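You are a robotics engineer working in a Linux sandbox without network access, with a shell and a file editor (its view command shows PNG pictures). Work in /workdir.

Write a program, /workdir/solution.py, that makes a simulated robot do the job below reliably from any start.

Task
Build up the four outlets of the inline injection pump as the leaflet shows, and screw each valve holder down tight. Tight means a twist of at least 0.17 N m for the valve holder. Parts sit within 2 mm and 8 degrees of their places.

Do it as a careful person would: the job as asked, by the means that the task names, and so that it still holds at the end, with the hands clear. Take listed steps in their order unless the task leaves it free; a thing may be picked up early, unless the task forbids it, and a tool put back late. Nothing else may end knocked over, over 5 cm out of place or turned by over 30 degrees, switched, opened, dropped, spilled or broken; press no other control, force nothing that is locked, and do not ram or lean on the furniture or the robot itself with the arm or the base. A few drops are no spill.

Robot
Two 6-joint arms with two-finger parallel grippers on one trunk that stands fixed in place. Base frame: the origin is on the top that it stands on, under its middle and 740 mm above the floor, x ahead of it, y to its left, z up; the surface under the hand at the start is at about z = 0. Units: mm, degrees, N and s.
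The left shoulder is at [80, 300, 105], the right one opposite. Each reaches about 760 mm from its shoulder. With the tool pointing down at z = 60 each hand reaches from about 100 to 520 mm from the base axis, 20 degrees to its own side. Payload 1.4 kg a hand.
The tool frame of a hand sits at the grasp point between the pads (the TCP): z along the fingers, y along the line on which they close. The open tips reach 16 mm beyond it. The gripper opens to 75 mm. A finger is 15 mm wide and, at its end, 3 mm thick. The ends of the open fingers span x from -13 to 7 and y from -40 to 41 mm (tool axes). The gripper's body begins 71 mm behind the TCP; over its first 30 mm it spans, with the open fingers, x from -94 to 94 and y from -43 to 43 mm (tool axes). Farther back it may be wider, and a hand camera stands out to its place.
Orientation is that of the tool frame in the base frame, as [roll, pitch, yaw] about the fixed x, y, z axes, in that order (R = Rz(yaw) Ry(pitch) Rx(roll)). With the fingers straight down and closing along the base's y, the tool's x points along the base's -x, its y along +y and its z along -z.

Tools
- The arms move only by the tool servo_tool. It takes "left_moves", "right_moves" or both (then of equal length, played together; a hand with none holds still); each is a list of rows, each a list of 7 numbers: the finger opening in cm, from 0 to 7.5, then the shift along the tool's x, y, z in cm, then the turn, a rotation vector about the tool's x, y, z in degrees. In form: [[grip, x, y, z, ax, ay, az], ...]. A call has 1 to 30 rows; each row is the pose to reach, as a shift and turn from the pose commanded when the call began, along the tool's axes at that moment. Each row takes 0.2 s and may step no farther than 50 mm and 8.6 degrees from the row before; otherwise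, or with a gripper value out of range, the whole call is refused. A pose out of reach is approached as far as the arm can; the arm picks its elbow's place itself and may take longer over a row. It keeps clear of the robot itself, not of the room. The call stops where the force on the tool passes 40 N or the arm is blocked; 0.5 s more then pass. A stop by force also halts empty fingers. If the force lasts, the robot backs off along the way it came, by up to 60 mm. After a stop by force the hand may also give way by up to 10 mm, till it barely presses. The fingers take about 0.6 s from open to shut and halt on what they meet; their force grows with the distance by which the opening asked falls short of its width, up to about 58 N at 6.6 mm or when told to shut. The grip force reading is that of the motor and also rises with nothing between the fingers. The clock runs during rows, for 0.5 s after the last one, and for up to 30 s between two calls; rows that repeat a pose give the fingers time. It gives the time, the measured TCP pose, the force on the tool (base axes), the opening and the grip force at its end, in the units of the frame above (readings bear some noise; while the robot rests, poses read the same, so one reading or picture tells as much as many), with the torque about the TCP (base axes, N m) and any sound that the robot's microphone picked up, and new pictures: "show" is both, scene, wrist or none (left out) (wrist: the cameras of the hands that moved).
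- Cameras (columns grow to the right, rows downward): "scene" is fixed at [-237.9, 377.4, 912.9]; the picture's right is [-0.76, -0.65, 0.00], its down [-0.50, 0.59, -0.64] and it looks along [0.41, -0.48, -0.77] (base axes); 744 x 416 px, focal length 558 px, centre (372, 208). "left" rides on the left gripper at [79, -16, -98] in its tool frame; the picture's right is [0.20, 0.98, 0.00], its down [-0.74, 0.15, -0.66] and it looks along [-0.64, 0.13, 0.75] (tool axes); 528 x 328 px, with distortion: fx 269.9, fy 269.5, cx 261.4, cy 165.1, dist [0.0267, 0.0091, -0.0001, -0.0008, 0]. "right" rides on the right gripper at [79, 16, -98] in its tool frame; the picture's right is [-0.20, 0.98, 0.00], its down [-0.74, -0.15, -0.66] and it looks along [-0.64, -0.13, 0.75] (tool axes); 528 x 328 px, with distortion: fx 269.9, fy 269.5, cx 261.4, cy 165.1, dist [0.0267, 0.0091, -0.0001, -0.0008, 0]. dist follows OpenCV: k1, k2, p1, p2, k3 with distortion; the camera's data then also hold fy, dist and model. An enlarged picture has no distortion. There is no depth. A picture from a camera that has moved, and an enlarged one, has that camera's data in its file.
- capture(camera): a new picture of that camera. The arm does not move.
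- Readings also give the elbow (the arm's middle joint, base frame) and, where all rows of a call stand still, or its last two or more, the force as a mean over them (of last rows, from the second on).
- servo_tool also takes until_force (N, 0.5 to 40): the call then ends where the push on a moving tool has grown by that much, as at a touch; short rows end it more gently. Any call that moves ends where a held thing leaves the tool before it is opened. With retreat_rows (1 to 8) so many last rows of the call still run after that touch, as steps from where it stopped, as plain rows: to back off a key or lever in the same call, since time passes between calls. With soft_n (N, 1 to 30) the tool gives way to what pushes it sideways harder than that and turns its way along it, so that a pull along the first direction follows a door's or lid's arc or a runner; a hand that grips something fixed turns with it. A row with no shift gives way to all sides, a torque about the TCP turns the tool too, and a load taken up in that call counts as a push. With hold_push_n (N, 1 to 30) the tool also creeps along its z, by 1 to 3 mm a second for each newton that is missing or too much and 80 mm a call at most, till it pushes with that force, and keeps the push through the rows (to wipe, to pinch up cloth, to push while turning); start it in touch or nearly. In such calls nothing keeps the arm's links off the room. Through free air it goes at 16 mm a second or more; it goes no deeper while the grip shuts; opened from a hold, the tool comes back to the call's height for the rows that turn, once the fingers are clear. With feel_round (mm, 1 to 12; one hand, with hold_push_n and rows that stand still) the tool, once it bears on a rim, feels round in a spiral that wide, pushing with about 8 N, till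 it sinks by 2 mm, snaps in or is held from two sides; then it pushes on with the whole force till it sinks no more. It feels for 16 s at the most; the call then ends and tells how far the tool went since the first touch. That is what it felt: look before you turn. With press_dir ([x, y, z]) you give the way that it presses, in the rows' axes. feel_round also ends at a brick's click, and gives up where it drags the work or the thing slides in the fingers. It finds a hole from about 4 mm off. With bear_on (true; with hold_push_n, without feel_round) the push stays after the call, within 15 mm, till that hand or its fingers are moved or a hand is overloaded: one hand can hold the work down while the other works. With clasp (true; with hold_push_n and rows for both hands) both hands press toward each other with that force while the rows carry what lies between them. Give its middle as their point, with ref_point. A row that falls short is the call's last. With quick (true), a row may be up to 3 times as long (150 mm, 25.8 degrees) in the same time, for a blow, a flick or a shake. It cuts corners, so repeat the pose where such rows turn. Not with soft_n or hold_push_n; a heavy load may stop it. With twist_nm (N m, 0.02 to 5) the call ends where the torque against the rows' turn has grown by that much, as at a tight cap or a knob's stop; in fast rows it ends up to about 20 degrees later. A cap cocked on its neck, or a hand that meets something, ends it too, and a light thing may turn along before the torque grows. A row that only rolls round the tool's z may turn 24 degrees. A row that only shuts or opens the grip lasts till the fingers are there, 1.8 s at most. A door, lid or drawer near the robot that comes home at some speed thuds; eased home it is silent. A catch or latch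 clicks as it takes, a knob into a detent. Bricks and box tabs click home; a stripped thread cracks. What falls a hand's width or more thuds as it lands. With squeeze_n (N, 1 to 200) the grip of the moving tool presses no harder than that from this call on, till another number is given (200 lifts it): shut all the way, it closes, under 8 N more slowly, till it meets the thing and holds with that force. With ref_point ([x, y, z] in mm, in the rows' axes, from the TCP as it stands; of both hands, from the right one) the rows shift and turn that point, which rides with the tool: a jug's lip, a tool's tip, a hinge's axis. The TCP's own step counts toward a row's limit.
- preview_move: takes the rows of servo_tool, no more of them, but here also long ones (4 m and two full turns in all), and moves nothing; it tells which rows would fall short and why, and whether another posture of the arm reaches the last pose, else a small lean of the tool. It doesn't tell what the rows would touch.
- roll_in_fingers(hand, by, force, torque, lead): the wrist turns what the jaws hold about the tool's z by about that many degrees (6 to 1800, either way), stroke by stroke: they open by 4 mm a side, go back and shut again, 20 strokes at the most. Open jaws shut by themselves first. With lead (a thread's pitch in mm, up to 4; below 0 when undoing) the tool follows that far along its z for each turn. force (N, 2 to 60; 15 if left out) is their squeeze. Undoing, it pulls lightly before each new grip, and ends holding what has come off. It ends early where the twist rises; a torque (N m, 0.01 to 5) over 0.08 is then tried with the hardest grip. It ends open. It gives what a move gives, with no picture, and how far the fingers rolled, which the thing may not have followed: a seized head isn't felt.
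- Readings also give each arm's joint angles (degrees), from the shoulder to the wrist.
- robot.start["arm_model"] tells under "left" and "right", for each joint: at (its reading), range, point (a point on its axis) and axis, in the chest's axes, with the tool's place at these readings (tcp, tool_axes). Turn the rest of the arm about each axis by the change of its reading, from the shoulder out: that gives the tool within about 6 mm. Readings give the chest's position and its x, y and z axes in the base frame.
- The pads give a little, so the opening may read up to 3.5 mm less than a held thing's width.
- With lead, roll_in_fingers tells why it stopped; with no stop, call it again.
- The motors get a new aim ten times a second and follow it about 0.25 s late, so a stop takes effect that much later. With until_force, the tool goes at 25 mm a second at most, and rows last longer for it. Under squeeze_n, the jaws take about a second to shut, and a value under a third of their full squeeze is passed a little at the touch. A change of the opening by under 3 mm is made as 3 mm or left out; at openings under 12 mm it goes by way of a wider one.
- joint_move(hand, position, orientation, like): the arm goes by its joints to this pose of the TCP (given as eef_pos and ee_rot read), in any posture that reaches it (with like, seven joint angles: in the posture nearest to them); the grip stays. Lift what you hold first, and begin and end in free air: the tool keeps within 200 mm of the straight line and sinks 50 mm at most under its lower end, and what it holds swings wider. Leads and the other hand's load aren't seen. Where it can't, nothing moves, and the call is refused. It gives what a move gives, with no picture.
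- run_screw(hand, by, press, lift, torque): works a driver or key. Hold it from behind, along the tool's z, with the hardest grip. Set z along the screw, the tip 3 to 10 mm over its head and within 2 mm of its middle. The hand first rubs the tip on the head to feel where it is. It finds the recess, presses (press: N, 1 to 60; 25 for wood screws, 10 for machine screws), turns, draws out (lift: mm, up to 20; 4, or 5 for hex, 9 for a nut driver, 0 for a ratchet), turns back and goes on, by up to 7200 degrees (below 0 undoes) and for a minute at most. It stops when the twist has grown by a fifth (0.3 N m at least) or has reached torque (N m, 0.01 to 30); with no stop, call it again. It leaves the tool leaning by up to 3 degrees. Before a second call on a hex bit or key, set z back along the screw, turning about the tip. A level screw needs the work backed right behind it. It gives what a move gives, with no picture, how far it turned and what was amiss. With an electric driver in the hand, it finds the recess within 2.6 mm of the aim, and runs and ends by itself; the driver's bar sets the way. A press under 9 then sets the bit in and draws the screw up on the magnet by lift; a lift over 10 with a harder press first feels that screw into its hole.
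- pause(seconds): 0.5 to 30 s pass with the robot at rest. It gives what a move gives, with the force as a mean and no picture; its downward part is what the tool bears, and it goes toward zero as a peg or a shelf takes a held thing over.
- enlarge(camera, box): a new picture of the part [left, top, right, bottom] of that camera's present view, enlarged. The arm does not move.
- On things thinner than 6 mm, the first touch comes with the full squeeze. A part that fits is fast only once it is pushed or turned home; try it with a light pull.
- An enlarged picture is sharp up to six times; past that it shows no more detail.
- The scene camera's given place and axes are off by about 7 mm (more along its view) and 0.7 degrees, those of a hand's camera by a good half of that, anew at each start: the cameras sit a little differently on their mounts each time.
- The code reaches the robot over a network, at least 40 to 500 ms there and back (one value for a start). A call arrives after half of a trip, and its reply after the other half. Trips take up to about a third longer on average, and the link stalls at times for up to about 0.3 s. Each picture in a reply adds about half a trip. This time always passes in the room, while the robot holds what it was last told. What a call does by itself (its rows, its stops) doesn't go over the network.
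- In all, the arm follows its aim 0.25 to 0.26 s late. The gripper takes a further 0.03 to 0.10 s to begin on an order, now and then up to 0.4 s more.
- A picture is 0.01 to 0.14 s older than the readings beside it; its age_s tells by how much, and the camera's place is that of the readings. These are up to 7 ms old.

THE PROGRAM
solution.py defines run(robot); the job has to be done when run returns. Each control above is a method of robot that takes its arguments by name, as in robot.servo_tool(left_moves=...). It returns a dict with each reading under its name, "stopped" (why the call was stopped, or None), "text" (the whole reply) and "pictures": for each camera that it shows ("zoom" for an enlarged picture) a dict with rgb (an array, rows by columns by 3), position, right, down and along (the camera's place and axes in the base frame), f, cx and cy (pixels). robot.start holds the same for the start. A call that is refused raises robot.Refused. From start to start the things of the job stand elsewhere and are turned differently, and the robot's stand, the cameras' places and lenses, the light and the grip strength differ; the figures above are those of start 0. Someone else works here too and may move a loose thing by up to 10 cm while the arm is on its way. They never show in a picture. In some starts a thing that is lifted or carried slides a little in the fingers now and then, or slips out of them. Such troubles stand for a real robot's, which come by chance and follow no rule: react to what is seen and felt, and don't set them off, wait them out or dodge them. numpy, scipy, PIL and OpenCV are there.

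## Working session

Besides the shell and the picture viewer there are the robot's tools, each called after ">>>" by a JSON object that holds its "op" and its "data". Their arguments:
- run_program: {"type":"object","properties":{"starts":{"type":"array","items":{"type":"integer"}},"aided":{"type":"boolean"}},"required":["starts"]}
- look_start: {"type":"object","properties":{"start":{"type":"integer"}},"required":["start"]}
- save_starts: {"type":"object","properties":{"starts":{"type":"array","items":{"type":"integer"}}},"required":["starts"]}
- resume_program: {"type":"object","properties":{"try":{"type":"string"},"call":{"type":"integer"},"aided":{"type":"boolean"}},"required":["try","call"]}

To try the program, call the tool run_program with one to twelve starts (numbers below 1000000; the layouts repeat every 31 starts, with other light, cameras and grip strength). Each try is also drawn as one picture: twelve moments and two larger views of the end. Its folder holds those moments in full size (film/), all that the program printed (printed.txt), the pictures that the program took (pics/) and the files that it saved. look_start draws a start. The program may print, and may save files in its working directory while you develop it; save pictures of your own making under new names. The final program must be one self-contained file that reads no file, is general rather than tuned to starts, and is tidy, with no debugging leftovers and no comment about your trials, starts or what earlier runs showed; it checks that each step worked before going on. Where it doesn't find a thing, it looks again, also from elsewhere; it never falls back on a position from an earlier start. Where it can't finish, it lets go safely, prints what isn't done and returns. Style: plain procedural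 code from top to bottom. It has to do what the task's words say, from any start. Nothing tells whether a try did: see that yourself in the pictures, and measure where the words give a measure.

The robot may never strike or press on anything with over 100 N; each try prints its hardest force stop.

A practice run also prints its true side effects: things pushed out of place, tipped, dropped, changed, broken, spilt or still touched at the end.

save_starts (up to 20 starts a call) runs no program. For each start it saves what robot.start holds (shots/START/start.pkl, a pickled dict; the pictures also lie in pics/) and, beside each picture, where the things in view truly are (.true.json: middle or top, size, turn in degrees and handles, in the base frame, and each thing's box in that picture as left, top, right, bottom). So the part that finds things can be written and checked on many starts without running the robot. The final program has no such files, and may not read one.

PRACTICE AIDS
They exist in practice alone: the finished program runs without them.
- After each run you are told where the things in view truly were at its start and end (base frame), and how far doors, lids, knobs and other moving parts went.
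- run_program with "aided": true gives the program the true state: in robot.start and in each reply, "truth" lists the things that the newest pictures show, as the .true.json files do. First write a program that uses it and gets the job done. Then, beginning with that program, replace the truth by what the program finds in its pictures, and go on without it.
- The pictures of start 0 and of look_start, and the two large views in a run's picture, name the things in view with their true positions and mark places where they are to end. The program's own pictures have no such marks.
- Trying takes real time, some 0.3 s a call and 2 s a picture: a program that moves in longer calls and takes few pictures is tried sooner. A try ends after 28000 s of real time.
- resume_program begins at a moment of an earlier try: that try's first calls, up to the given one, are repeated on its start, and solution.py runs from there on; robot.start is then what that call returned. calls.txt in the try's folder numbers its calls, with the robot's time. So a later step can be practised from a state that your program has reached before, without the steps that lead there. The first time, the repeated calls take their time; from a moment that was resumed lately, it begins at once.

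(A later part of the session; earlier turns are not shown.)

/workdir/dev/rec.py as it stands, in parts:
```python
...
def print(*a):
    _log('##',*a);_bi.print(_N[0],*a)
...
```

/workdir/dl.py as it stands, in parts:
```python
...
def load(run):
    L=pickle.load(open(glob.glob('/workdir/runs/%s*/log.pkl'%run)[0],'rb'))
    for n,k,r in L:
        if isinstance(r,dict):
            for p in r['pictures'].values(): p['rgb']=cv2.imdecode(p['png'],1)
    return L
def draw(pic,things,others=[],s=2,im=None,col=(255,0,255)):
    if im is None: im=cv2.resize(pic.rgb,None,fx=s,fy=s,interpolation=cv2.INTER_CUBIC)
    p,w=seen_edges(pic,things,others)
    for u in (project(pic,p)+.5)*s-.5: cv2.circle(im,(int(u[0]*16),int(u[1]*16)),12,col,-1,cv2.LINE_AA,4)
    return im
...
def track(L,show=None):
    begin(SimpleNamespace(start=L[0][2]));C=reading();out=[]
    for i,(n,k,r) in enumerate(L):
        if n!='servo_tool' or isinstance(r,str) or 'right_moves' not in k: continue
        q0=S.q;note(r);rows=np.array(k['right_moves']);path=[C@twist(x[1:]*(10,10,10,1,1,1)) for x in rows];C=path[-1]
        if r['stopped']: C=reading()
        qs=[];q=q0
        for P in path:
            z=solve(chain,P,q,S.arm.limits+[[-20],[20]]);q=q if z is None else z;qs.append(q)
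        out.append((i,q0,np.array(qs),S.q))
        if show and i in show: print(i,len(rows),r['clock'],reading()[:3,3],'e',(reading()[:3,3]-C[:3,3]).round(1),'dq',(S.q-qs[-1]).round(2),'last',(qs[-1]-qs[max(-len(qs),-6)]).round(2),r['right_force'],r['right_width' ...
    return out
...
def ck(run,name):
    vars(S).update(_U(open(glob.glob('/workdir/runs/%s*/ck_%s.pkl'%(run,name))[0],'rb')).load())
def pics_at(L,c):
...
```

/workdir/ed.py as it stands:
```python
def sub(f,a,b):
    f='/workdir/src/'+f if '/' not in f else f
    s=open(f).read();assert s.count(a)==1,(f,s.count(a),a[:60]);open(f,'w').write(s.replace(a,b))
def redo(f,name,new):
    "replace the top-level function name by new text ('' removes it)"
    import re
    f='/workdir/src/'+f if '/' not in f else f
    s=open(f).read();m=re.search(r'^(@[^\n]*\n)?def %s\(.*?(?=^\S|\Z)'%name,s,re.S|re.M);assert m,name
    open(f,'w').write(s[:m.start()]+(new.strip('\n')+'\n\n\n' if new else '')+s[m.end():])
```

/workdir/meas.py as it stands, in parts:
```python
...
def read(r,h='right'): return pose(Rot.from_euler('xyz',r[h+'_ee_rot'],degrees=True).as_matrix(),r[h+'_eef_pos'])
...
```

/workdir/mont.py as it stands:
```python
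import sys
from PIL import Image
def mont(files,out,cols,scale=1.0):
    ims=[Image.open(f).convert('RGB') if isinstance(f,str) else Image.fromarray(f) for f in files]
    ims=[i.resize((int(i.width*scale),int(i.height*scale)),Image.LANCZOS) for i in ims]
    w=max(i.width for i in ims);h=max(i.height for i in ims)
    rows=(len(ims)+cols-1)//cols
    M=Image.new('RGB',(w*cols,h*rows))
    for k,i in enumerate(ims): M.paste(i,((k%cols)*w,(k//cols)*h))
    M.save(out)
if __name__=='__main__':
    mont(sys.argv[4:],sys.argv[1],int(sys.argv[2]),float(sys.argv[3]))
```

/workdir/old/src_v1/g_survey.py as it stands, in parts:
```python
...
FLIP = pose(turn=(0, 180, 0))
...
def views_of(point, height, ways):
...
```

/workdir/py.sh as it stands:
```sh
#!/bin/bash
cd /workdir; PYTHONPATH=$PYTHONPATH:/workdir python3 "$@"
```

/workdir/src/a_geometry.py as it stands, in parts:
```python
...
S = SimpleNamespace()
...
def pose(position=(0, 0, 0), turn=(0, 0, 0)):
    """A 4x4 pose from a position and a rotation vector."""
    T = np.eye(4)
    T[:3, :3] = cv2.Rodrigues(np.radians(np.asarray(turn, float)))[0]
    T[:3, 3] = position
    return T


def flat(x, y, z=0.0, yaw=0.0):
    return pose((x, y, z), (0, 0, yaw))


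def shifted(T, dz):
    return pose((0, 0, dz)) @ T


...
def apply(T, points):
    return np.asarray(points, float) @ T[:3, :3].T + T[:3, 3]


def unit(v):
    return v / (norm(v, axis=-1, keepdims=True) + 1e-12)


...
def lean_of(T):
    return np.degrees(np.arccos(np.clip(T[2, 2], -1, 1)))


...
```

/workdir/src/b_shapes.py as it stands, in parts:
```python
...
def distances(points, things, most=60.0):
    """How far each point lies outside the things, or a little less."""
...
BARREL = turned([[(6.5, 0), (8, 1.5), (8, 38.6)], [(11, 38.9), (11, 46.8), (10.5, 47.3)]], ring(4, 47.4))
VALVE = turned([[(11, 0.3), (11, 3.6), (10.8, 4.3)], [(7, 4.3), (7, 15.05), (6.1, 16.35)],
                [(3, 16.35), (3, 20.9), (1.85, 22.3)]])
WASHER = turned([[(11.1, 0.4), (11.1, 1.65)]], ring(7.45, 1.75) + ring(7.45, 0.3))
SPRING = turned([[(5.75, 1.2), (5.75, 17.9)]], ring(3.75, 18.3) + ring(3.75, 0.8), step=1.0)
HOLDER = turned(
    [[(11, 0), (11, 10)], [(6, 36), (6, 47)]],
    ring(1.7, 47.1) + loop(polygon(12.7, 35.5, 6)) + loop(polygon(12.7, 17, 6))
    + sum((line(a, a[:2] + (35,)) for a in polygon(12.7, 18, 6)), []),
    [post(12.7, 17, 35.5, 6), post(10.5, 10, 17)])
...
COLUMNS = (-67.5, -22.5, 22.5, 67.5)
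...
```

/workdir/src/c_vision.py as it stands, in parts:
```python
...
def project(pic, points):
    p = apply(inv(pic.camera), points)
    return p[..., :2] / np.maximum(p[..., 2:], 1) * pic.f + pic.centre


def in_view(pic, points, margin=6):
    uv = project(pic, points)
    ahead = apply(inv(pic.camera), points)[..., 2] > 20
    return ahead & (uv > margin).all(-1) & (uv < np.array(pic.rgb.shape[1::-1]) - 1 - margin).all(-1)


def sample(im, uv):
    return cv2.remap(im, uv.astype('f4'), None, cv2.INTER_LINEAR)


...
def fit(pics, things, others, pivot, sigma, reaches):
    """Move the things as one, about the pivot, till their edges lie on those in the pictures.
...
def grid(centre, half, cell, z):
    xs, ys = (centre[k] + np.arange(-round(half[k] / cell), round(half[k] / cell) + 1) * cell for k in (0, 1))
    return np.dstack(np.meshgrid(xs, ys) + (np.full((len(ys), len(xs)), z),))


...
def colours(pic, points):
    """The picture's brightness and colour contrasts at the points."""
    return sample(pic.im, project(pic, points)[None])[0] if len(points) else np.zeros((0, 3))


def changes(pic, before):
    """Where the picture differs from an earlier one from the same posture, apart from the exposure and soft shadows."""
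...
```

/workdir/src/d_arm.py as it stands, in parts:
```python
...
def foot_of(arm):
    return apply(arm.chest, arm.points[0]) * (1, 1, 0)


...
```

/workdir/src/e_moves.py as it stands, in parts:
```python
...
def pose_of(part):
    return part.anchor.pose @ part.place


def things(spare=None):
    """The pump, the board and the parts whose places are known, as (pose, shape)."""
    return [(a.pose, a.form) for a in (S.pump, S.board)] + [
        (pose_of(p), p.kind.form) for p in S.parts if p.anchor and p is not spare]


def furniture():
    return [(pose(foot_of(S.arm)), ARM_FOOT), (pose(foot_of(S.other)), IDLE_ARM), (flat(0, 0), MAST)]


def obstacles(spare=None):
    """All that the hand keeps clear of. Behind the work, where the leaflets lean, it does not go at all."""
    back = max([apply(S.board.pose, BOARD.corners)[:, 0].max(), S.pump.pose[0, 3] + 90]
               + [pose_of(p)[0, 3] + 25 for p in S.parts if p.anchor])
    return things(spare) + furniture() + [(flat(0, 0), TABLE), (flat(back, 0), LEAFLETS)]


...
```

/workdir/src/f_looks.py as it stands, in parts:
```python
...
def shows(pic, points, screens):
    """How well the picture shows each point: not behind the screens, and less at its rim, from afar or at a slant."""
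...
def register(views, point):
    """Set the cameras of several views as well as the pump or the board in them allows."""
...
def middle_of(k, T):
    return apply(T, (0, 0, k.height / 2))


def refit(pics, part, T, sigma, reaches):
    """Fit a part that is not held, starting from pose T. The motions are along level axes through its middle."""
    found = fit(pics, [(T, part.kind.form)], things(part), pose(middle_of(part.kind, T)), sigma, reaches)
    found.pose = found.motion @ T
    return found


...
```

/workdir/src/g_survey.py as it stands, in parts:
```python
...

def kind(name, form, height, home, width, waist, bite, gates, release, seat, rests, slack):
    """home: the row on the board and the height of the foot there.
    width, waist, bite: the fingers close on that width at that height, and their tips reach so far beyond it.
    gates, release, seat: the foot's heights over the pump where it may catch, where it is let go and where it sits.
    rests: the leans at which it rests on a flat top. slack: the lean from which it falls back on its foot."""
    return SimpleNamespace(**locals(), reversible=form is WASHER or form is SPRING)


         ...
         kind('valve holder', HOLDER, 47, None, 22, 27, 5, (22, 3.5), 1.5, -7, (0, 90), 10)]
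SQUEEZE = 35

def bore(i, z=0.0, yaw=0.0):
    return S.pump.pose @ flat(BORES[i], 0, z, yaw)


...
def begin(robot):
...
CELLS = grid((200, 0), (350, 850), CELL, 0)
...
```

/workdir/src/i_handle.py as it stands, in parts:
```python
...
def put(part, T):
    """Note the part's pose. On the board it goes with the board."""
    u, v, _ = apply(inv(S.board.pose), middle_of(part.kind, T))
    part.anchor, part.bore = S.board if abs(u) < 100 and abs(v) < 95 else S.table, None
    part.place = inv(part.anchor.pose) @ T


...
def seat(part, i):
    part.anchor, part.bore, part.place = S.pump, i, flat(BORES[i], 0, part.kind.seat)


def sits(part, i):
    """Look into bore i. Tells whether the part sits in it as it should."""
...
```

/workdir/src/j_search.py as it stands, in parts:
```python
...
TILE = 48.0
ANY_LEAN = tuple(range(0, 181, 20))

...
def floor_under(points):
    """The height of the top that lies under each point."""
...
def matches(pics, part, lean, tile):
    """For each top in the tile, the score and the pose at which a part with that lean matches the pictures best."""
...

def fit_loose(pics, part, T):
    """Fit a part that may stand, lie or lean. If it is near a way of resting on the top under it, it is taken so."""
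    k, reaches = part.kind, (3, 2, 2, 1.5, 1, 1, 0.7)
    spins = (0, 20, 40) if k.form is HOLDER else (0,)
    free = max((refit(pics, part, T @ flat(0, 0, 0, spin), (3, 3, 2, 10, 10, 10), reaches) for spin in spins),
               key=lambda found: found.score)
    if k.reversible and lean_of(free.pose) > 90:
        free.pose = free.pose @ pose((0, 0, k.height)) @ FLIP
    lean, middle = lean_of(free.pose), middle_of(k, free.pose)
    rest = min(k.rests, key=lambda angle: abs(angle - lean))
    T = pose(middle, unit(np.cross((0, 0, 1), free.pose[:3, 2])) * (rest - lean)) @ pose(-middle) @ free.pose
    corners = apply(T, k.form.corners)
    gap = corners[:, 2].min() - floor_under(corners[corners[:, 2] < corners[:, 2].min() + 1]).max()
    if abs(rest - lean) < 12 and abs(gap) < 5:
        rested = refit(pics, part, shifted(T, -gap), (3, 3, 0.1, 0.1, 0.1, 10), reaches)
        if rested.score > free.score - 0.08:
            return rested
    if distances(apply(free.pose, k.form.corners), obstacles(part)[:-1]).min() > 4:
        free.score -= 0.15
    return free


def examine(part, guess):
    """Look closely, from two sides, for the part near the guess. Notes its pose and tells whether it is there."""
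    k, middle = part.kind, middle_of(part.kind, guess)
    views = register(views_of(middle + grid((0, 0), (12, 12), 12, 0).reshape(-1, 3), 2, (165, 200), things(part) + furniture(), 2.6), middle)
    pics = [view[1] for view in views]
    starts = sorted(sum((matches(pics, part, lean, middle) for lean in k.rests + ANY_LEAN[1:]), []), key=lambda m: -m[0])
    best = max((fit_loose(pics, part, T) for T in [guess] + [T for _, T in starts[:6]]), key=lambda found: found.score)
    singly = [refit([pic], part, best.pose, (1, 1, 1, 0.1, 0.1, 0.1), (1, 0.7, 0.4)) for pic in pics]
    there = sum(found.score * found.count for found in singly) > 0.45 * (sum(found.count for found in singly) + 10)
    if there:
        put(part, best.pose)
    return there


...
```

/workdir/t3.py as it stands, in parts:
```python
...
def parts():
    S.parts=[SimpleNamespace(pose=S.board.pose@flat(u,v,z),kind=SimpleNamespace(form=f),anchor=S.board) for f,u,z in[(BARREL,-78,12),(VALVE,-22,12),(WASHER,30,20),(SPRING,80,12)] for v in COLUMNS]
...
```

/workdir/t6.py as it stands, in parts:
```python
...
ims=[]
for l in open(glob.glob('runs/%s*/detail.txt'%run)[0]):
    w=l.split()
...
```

View /tmp/m2.png

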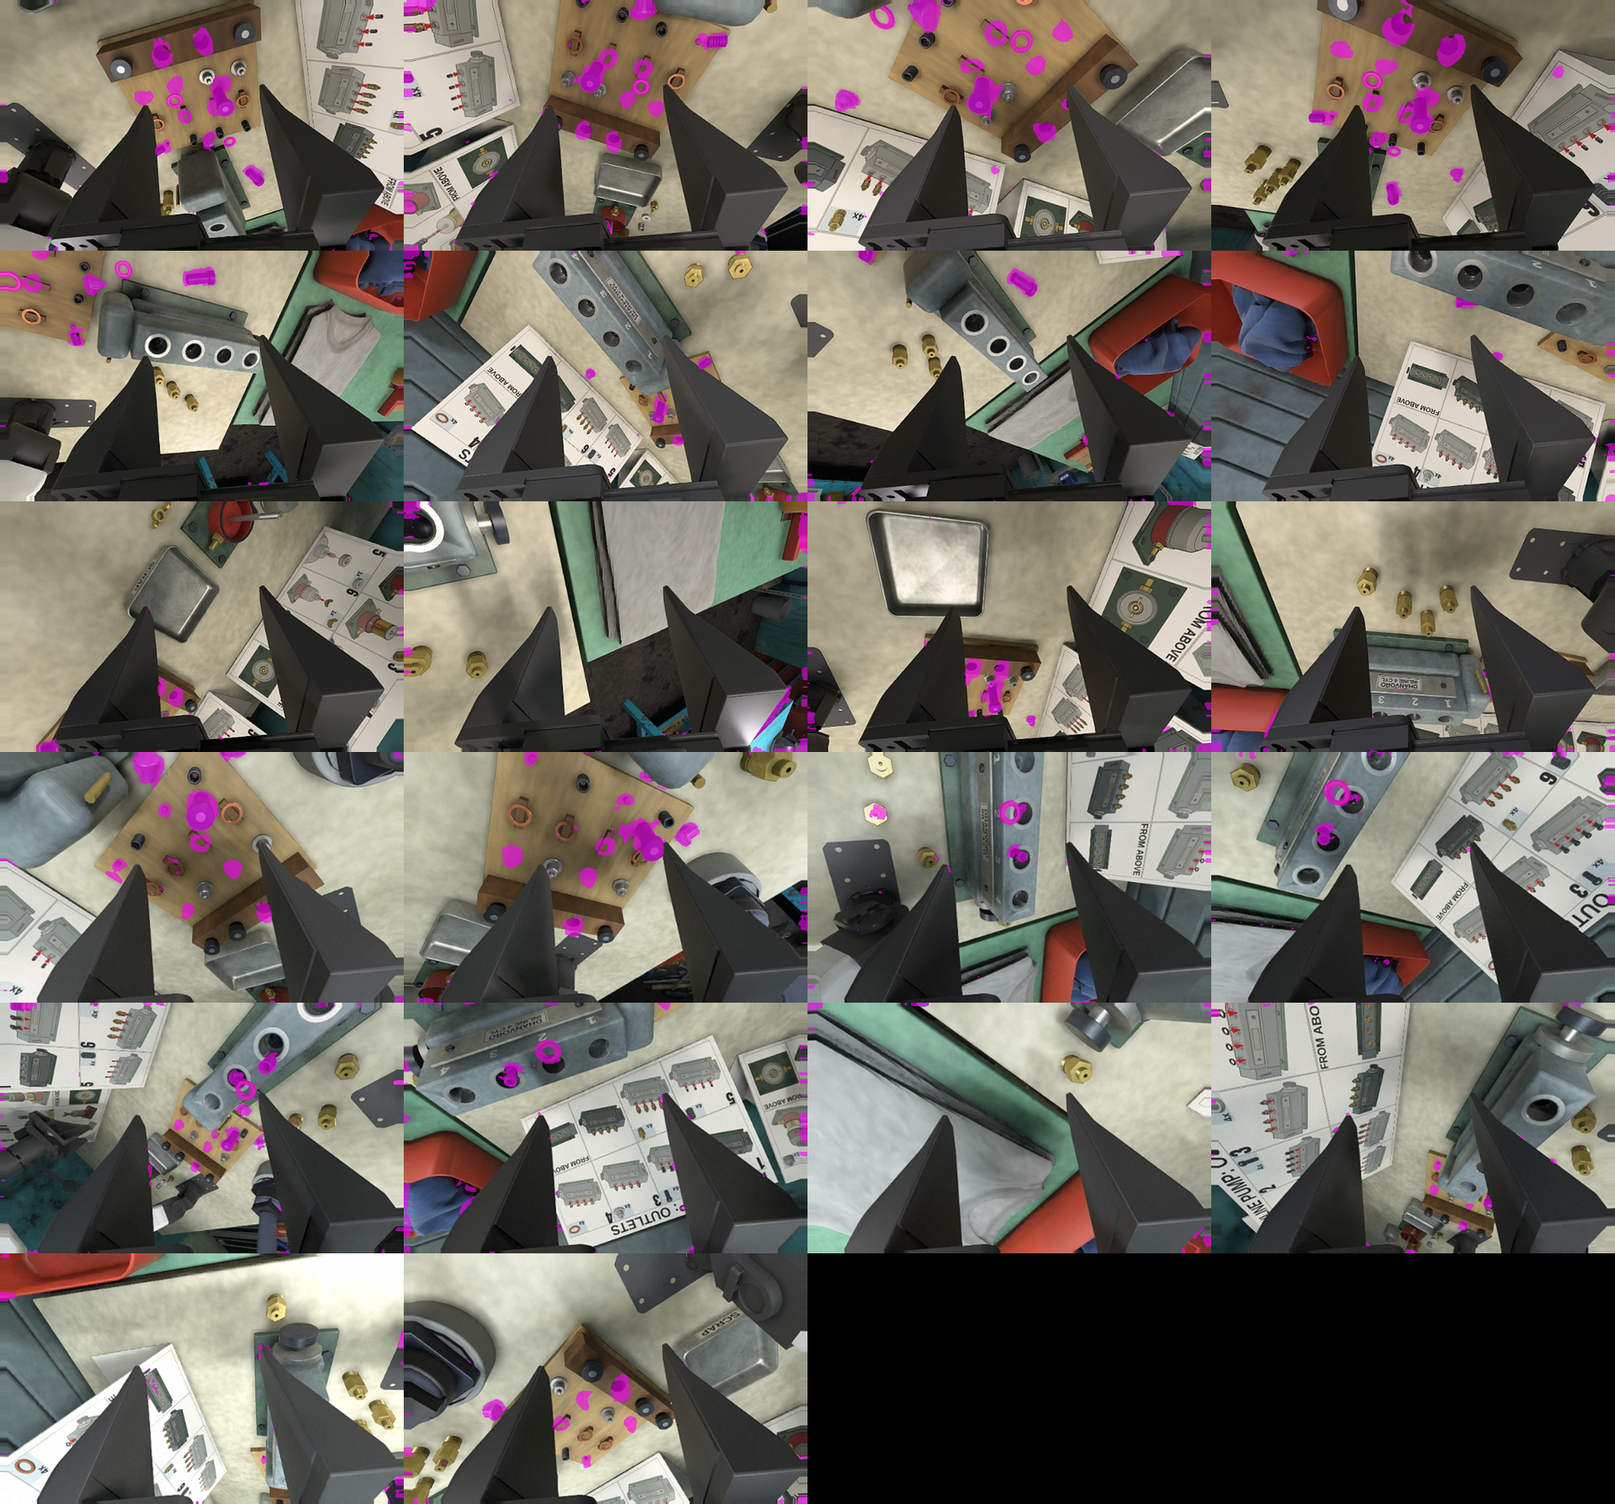

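```bash
cd /workdir; python3 - <<'E'
from ed import *
s=open('src/g_survey.py').read()
a=s.index('def kind(');b=s.index('SQUEEZE = 35')
s=s[:a]+'''def kind(name, form, colour, height, home, width, waist, bite, gates, release, seat, rests, slack):
    """colour: its brightness and colour contrasts, less those of the table.
    home: the row on the board and the height of the foot there.
    width, waist, bite: the fingers close on that width at that height, and their tips reach so far beyond it.
    gates, release, seat: the foot's heights over the pump where it may catch, where it is let go and where it sits.
    rests: the leans at which it rests on a flat top. slack: the lean from which it falls back on its foot."""
    return SimpleNamespace(**locals(), reversible=form is WASHER or form is SPRING)


BLACK, STEEL, COPPER, BRASS = (-1.15, -0.19, -0.08), (-0.45, -0.13, -0.04), (-0.45, 0.66, -0.14), (-0.45, 0.57, 0.24)
KINDS = [kind('pump barrel', BARREL, BLACK, 47.3, (-78, 12), 22, 43, 5, (0, -22.5), -34, -60, (0, 85.4, 180), 3),
         kind('delivery valve', VALVE, STEEL, 22.3, (-22, 12), 14, 11.3, 4.3, (0,), -5.5, -12.7, (0, 109), 28),
         kind('copper washer', WASHER, COPPER, 2, (30, 20), 22, 1, 2.3, (9.5, 3.5), 0.6, -8.5, (0,), 45),
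         kind('valve spring', SPRING, BLACK, 19, (80, 12), 11.5, 13, 5, (9.5,), 4, 3.3, (0, 90), 14),
         kind('valve holder', HOLDER, BRASS, 47, None, 22, 27, 5, (22, 3.5), 1.5, -7, (0, 90), 10)]
'''+s[b:]
open('src/g_survey.py','w').write(s)
s=open('src/j_search.py').read()
a=s.index('def fit_loose(')
s=s[:a]+'''def likeness(im, k):
    """From 0 to 1 for each pixel: how much it has the colour of that kind of part."""
    return np.exp(-0.5 * (((im - S.beige - k.colour) / (0.45, 0.17, 0.09)) ** 2).sum(-1)).astype('f4')


def core(k, T):
    """Points inside a part at pose T."""
    return apply(T, k.form.middle + np.vstack([(k.form.corners - k.form.middle) * (0.8, 0.8, s) for s in (0.85, 0.4)]))


def has_colour(pics, part, T):
    """From 0 to 1: whether the pictures show the part's colour where it would be at pose T."""
    points = core(part.kind, T)
    seen = np.vstack([colours(pic, points[shows(pic, points, things(part)) > 0]) for pic in pics])
    return min(1.0, likeness(seen, part.kind).sum() / (len(seen) + 1) / 0.4)


def fit_loose(pics, part, T):
    """Fit a part that may stand, lie or lean. If it is near a way of resting on the top under it, it is taken so."""
    k, reaches = part.kind, (3, 2, 2, 1.5, 1, 1, 0.7)
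    spins = (0, 20, 40) if k.form is HOLDER else (0,)
    found = max((refit(pics, part, T @ flat(0, 0, 0, spin), (3, 3, 2, 10, 10, 10), reaches) for spin in spins),
                key=lambda found: found.score)
    if k.reversible and lean_of(found.pose) > 90:
        found.pose = found.pose @ pose((0, 0, k.height)) @ FLIP
    lean, middle = lean_of(found.pose), middle_of(k, found.pose)
    rest = min(k.rests, key=lambda angle: abs(angle - lean))
    T = pose(middle, unit(np.cross((0, 0, 1), found.pose[:3, 2])) * (rest - lean)) @ pose(-middle) @ found.pose
    corners = apply(T, k.form.corners)
    gap = corners[:, 2].min() - floor_under(corners[corners[:, 2] < corners[:, 2].min() + 1]).max()
    found.score = judge(pics, part, found.pose)
    found.score -= 0.06 + 0.15 * (distances(apply(found.pose, k.form.corners), obstacles(part)[:-1]).min() > 4)
    if abs(rest - lean) < 15 and abs(gap) < 8:
        rested = refit(pics, part, shifted(T, -gap), (3, 3, 0.1, 0.1, 0.1, 10), reaches)
        rested.score = judge(pics, part, rested.pose)
        return max(found, rested, key=lambda found: found.score)
    return found


def judge(pics, part, T):
    """How well the part at pose T matches the pictures, each of which may be a little off, in outline and colour."""
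    singly = [refit([pic], part, T, (1, 1, 0.5, 0.1, 0.1, 0.1), (1.5, 1, 0.7, 0.4)) for pic in pics]
    edges = sum(found.score * found.count for found in singly) / (sum(found.count for found in singly) + 20)
    return edges * has_colour(pics, part, T)


def identify(pics, parts, point):
    """Which of the parts the near pictures show about the point, and its fit."""
    fits = []
    for part in {id(p.kind): p for p in parts}.values():
        k = part.kind
        found = sum((matches(pics, part, lean, point) for lean in k.rests + ANY_LEAN), [])
        starts = [T for _, T in sorted(found, key=lambda m: -m[0] * has_colour(pics, part, m[1]))[:5]]
        lodged = [bore(i, z) for i in range(4) for z in k.gates + (k.seat,)]
        lodged += [S.board.pose @ flat(k.home[0], v, k.home[1]) for v in COLUMNS if k.home]
        starts += [T for T in lodged if norm(T[:2, 3] - point[:2]) < 22]
        fits += [(part, fit_loose(pics, part, T)) for T in starts]
    return max(fits, key=lambda entry: entry[1].score)


def examine(parts, point):
    """Look closely, from two sides, whether one of the parts is near the point. If so, note it and tell."""
    points = point + grid((0, 0), (12, 12), 12, 4).reshape(-1, 3)
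    views = views_of(points, 2, (165, 200, 260), things() + furniture(), 2.6)
    if not views:
        return False
    part, found = identify([view[1] for view in register(views, point)], parts, point)
    if found.score > 0.4:
        put(part, found.pose)
        for i in range(4):
            if kind_due(i) is part.kind and norm(found.pose[:3, 3] - bore(i, part.kind.seat)[:3, 3]) < 3.5:
                seat(part, i)
    return found.score > 0.4


def missing():
    return [p for p in S.parts if not p.anchor and p is not S.held]


def suspects(pics, k):
    """The places where the pictures show something new in the colour of that kind, the likeliest first."""
    near = (norm(CELLS - foot_of(S.arm), axis=2) < 560) & (CELLS[..., 0] > -40)
    places = CELLS[near] + np.outer(floor_under(CELLS[near]), (0, 0, 1))
    places = np.vstack([places + (0, 0, z) for z in (min(k.height, 8), min(k.height + 8, 26))])
    total, count = 0, 0.2
    for pic in pics:
        new = likeness(pic.im, k) * pic.changed
        for T, form in things()[2:]:
            if in_view(pic, apply(T, form.middle), -20) and apply(T, form.corners)[:, 2].max() > floor_under(T[None, :3, 3])[0]:
                cv2.fillConvexPoly(new, cv2.convexHull(project(pic, apply(T, 1.1 * form.corners)).astype('i4')), 0)
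        weight = shows(pic, places, things() + furniture())
        total += weight * sample(cv2.GaussianBlur(new, (0, 0), 5), project(pic, places).reshape(2, -1, 2)).ravel()
        count += weight
    heat = total / count
    while heat.max() > 0.06:
        yield places[heat.argmax()], heat.max()
        heat[norm(places[:, :2] - places[heat.argmax(), :2], axis=1) < 24] = 0


def search(pics):
    """Examine the likeliest places for the missing parts."""
    for k in KINDS:
        for point in itertools.islice(suspects(pics, k), 8):
            if not any(p.kind is k for p in missing()):
                break
            examine([p for p in missing() if norm(np.subtract(p.kind.colour, k.colour)[1:]) < 0.2], point)
'''
s=s.replace("ANY_LEAN = tuple(range(0, 181, 20))","ANY_LEAN = (20, 40, 60, 75, 100, 120, 140, 160)")
open('src/j_search.py','w').write(s)
E
cat > t7.py <<'E'
from dl import *
run=sys.argv[1];L=load(run);lines=[l.split() for l in open(glob.glob('runs/%s*/detail.txt'%run)[0])]
def truth(c0,c1):
    return {(t['name'],tuple(t['centre']),t['tilt']) for n,k,r in L[c0:c1] for t in r.get('truth',[]) if any(t['name']==k.name for k in KINDS)}
def to_true(p,T): return apply(T,p)
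for rnd in '01':
    begin(SimpleNamespace(start=L[0][2]));ck(run,'r'+rnd);S.barred=[];S.opening=75;S.fix=np.eye(4);pics=[];cs=[]
    for w in lines:
        if w[1]=='REVISIT' and w[2]==rnd:
            pic=pics_at(L,int(w[0]))[0];pic.changed=changes(pic,S.before[int(w[3])]);pics.append(pic);cs.append(int(w[0]))
    t=time.time();register([[p] for p in pics],S.board.pose[:3,3]);print('register',round(time.time()-t,1))
    tr=truth(cs[0],cs[-1]+1);Tb={'020_start0':flat(178.4,66.7,0,-75),'020_start6':flat(321.5,-290.5,0,-98)}[run]@inv(S.board.pose)
    for k in KINDS:
        t=time.time();o=[]
        if k.form is HOLDER:
            pics=S.before
            for p in pics: p.changed=1
            for p in S.parts[16:]: p.anchor=None
        for p,h in itertools.islice(suspects(pics,k),8):
            P=apply(Tb,p);n=min(tr,key=lambda x:norm(P[:2]-x[1][:2]));d=norm(P[:2]-n[1][:2])
            o.append('%.2f %s %s'%(h,P.round().astype(int).tolist(),'%s(%d)'%(n[0].split()[1],d) if d<25 else '-'))
        print(rnd,k.name,round(time.time()-t,1),' | '.join(o))
E
./py.sh t7.py 020_start6 > /tmp/o1 2>&1 & ./py.sh t7.py 020_start0; wait; cat /tmp/o1
```

```text
register 0.3
0 pump barrel 0.9 0.47 [215, -207, 134] spring(1) | 0.18 [174, -56, 8] valve(6) | 0.15 [160, -36, 38] valve(18) | 0.09 [206, -167, 134] washer(4)
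0 delivery valve 1.1 0.57 [174, -56, 8] valve(6) | 0.42 [160, -36, 38] valve(18) | 0.22 [173, -81, 39] - | 0.18 [210, -197, 134] spring(10) | 0.11 [201, -167, 128] washer(9) | 0.09 [193, -101, 73] - | 0.08 [95, -394, 26] -
0 copper washer 0.9 0.22 [216, -162, 128] washer(6) | 0.07 [161, 29, 22] - | 0.06 [183, -91, 15] -
0 valve spring 1.1 0.47 [215, -207, 134] spring(1) | 0.18 [174, -56, 8] valve(6) | 0.15 [160, -36, 38] valve(18) | 0.09 [206, -167, 134] washer(4)
0 valve holder 1.2 0.68 [246, -353, 8] - | 0.66 [134, -230, 26] - | 0.49 [102, -119, 26] - | 0.38 [86, -169, 26] - | 0.23 [120, -210, 8] - | 0.23 [107, -144, 8] - | 0.22 [72, -148, 8] - | 0.22 [98, -94, 26] -
register 0.2
1 pump barrel 0.8 0.48 [215, -207, 134] spring(1) | 0.39 [136, 0, 38] barrel(8) | 0.21 [169, -51, 8] valve(0) | 0.19 [221, -162, 134] spring(4) | 0.18 [156, 15, 20] barrel(24) | 0.16 [111, 11, 20] washer(13) | 0.08 [95, -34, 8] valve(3) | 0.07 [179, -76, 39] -
1 delivery valve 0.8 0.56 [174, -51, 8] valve(4) | 0.45 [90, -29, 8] valve(4) | 0.40 [173, -81, 39] - | 0.32 [114, -39, 38] spring(22) | 0.25 [146, 0, 38] barrel(5) | 0.18 [193, -101, 73] - | 0.17 [210, -197, 134] spring(10) | 0.16 [116, 6, 20] washer(15)
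1 copper washer 0.9 0.22 [216, -162, 128] washer(7) | 0.13 [144, 135, 54] - | 0.12 [183, -96, 15] - | 0.06 [166, 24, 22] -
1 valve spring 0.8 0.48 [215, -207, 134] spring(1) | 0.39 [136, 0, 38] barrel(8) | 0.21 [169, -51, 8] valve(0) | 0.19 [221, -162, 134] spring(4) | 0.18 [156, 15, 20] barrel(24) | 0.16 [111, 11, 20] washer(13) | 0.08 [95, -34, 8] valve(3) | 0.07 [179, -76, 39] -
1 valve holder 0.9 0.68 [246, -353, 8] - | 0.66 [134, -230, 26] - | 0.49 [102, -119, 26] - | 0.38 [86, -169, 26] - | 0.23 [120, -210, 8] - | 0.23 [107, -144, 8] - | 0.22 [72, -148, 8] - | 0.22 [98, -94, 26] -
register 0.4
0 pump barrel 1.0 0.55 [367, -552, 8] barrel(12) | 0.46 [357, -527, 8] barrel(14) | 0.35 [225, -365, 20] spring(1) | 0.12 [464, -444, 8] valve(1) | 0.11 [358, -502, 26] - | 0.11 [371, -577, 8] - | 0.10 [297, -566, 134] - | 0.09 [269, -395, 137] -
0 delivery valve 1.0 0.54 [464, -444, 8] valve(1) | 0.38 [372, -542, 8] barrel(9) | 0.33 [357, -522, 8] barrel(19) | 0.32 [372, -567, 8] - | 0.31 [444, -428, 26] - | 0.22 [220, -365, 20] spring(5) | 0.17 [434, -453, 26] - | 0.11 [489, -449, 8] valve(24)
0 copper washer 1.1 0.08 [313, -216, 54] -
0 valve spring 1.0 0.55 [367, -552, 8] barrel(12) | 0.46 [357, -527, 8] barrel(14) | 0.35 [225, -365, 20] spring(1) | 0.12 [464, -444, 8] valve(1) | 0.11 [358, -502, 26] - | 0.11 [371, -577, 8] - | 0.10 [297, -566, 134] - | 0.09 [269, -395, 137] -
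0 valve holder 1.1 0.59 [128, -488, 26] holder(6) | 0.58 [111, -598, 26] holder(1) | 0.57 [142, -548, 26] holder(4) | 0.55 [173, -504, 26] holder(0) | 0.41 [262, 40, 26] - | 0.37 [176, 11, 8] - | 0.24 [167, -549, 8] holder(24) | 0.24 [157, -523, 26] -
register 0.3
1 pump barrel 1.1 0.53 [372, -557, 8] barrel(19) | 0.49 [362, -532, 8] barrel(8) | 0.38 [225, -365, 20] spring(1) | 0.36 [351, -307, 38] barrel(5) | 0.18 [315, -391, 8] valve(6) | 0.17 [366, -287, 20] barrel(19) | 0.16 [269, -395, 137] - | 0.16 [361, -332, 20] washer(23)
1 delivery valve 1.0 0.53 [464, -444, 8] valve(1) | 0.49 [315, -391, 8] valve(6) | 0.39 [367, -532, 8] barrel(9) | 0.35 [372, -567, 8] - | 0.32 [444, -428, 26] - | 0.21 [353, -512, 26] - | 0.20 [220, -365, 20] spring(5) | 0.18 [356, -317, 38] barrel(14)
1 copper washer 0.9 0.33 [291, -296, 14] washer(8) | 0.15 [349, -417, 2] washer(8) | 0.08 [313, -216, 54] - | 0.07 [297, -271, 22] washer(17) | 0.07 [357, -222, 54] - | 0.06 [336, -326, 22] - | 0.06 [296, -321, 22] -
1 valve spring 1.1 0.53 [372, -557, 8] barrel(19) | 0.49 [362, -532, 8] barrel(8) | 0.38 [225, -365, 20] spring(1) | 0.36 [351, -307, 38] barrel(5) | 0.18 [315, -391, 8] valve(6) | 0.17 [366, -287, 20] barrel(19) | 0.16 [269, -395, 137] - | 0.16 [361, -332, 20] washer(23)
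1 valve holder 0.6 0.59 [128, -488, 26] holder(6) | 0.58 [111, -598, 26] holder(1) | 0.57 [142, -548, 26] holder(4) | 0.55 [173, -504, 26] holder(0) | 0.41 [262, 40, 26] - | 0.37 [176, 11, 8] - | 0.24 [167, -549, 8] holder(24) | 0.24 [157, -523, 26] -
```

```bash
cd /workdir; cat > t8.py <<'E'
from dl import *
import re
run=sys.argv[1];L=load(run);lines=open(glob.glob('runs/%s*/detail.txt'%run)[0]).read().split('\n');ims=[];done=set()
for a,b in zip(lines,lines[1:]):
    if ' ASTRAY ' in a and ' CLOSE ' in b:
        t=eval(a[a.index('{'):]);rnd=a.split()[2];key=(t['name'],tuple(t['centre']))
        if key in done: continue
        done.add(key)
        begin(SimpleNamespace(start=L[0][2]));ck(run,'r'+rnd);S.barred=[];S.opening=75;S.fix=np.eye(4)
        for p in S.parts: p.kind=[k for k in KINDS if k.name==p.kind.name][0]
        Tb={'020_start0':flat(178.4,66.7,0,-75),'020_start6':flat(321.5,-290.5,0,-98)}[run]@inv(S.board.pose);P=apply(inv(Tb),t['centre'])
        near=[p for p in S.parts if p.anchor and norm(middle_of(p.kind,pose_of(p))-P)<8]
        if near and len(sys.argv)<3: continue
        for p in near: p.anchor=None
        cs=[c for c in range(int(a.split()[0])+1,int(b.split()[0])+1) if L[c][0]=='servo_tool' and L[c][2]['pictures']]
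        if not cs: print(key,'no views');continue
        views=register([pics_at(L,c) for c in cs],P);pics=[v[1] for v in views];o=[];t0=time.time();best=None
        for k in KINDS:
            part=SimpleNamespace(kind=k,anchor=None);_,f=identify(pics,[part],P+(5,-4,0))
            o.append('%s%.2f'%('*' if k.name==t['name'] else '',f.score))
            if k.name==t['name']: best=f;kk=k;col=has_colour(pics,part,f.pose)
        print(key,t['tilt'],len(pics),' '.join(o),'err',(middle_of(kk,best.pose)-P).round(1),'lean %.0f col %.2f cpu %.0f'%(lean_of(best.pose),col,time.time()-t0),flush=True)
        ims+=[draw(p,[(best.pose,kk.form)],s=1) for p in pics]
mont(ims,'/tmp/m_%s.png'%run,6,.6)
E
./py.sh t8.py 020_start6 > /tmp/o1 2>&1 & ./py.sh t8.py 020_start0; wait; cat /tmp/o1; python3 mont.py /tmp/m2.png 1 1 /tmp/m_020_start6.png /tmp/m_020_start0.png
```

```text
('copper washer', (210.0, -164.0, 126.0)) 0 2 0.12 0.22 *0.05 0.12 0.00 err [14.7 -2.2  0.6] lean 0 col 0.09 cpu 9
('pump barrel', (180.0, 149.0, 36.0)) 0 2 *0.28 0.64 0.03 0.08 0.00 err [ 0.2 -0.  -0.8] lean 1 col 0.41 cpu 7
('delivery valve', (170.0, -51.0, 8.0)) 110 2 -0.00 *0.26 0.00 0.07 0.00 err [15.4 11.2 16.7] lean 82 col 1.00 cpu 9
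('valve spring', (215.0, -206.0, 135.0)) 0 2 0.21 0.24 0.00 *0.70 0.00 err [-1.1 -1.3 -0.6] lean 0 col 1.00 cpu 8
('pump barrel', (142.0, -5.0, 36.0)) 0 2 *0.50 0.09 0.21 0.04 0.01 err [-0.3  0.4 -0.7] lean 0 col 0.59 cpu 5
('delivery valve', (91.0, -33.0, 8.0)) 109 2 0.01 *0.17 0.01 0.09 0.01 err [0.8 6.3 0.1] lean 109 col 1.00 cpu 5
('copper washer', (209.0, -164.0, 126.0)) 0 2 0.27 0.36 *0.03 0.09 0.00 err [15.7 -2.2  0.6] lean 0 col 0.05 cpu 9
('valve spring', (225.0, -164.0, 109.0)) 108 2 0.17 0.23 0.04 *0.18 0.00 err [ 2.3 -2.4 24.7] lean 61 col 1.00 cpu 6
('valve spring', (225.0, -363.0, 18.0)) 90 2 0.14 0.13 -0.05 *0.51 0.01 err [-0.7 -1.9 -0.6] lean 90 col 1.00 cpu 5
('pump barrel', (363.0, -540.0, 10.0)) 85 2 *0.62 0.33 -0.06 0.36 0.00 err [-1.8 -3.   3.7] lean 85 col 1.00 cpu 3
('delivery valve', (465.0, -443.0, 11.0)) 0 2 0.04 *0.74 -0.06 0.14 0.00 err [-0.3 -2.2  0.3] lean 0 col 1.00 cpu 3
('copper washer', (295.0, -315.0, 21.0)) 0 2 0.00 0.02 *0.60 0.00 0.01 err [ 0.5 -1.1 -1.7] lean 33 col 0.93 cpu 6
('valve holder', (111.0, -596.0, 24.0)) 0 2 0.01 0.13 0.00 0.00 *0.24 err [ 0.1 -2.  -0.2] lean 0 col 0.34 cpu 3
('delivery valve', (313.0, -385.0, 20.0)) 110 2 0.07 *0.16 0.12 0.22 0.01 err [  9.  -24.7 -11.7] lean 109 col 1.00 cpu 7
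('copper washer', (290.0, -287.0, 13.0)) 0 2 0.00 0.00 *0.82 0.00 0.01 err [ 0.1 -1.8 -0.6] lean 0 col 1.00 cpu 5
('valve spring', (288.0, -365.0, 22.0)) 0 2 0.03 0.54 0.01 *0.75 0.01 err [ 0.1 -1.5  0. ] lean 0 col 1.00 cpu 5
('pump barrel', (354.0, -302.0, 36.0)) 0 2 *0.47 0.17 0.42 0.00 0.01 err [-0.3 -1.4 -0.5] lean 0 col 0.56 cpu 5
('copper washer', (342.0, -421.0, 1.0)) 0 2 0.01 0.26 *0.84 0.01 0.00 err [-0.2 -1.2 -0. ] lean 0 col 1.00 cpu 5
```

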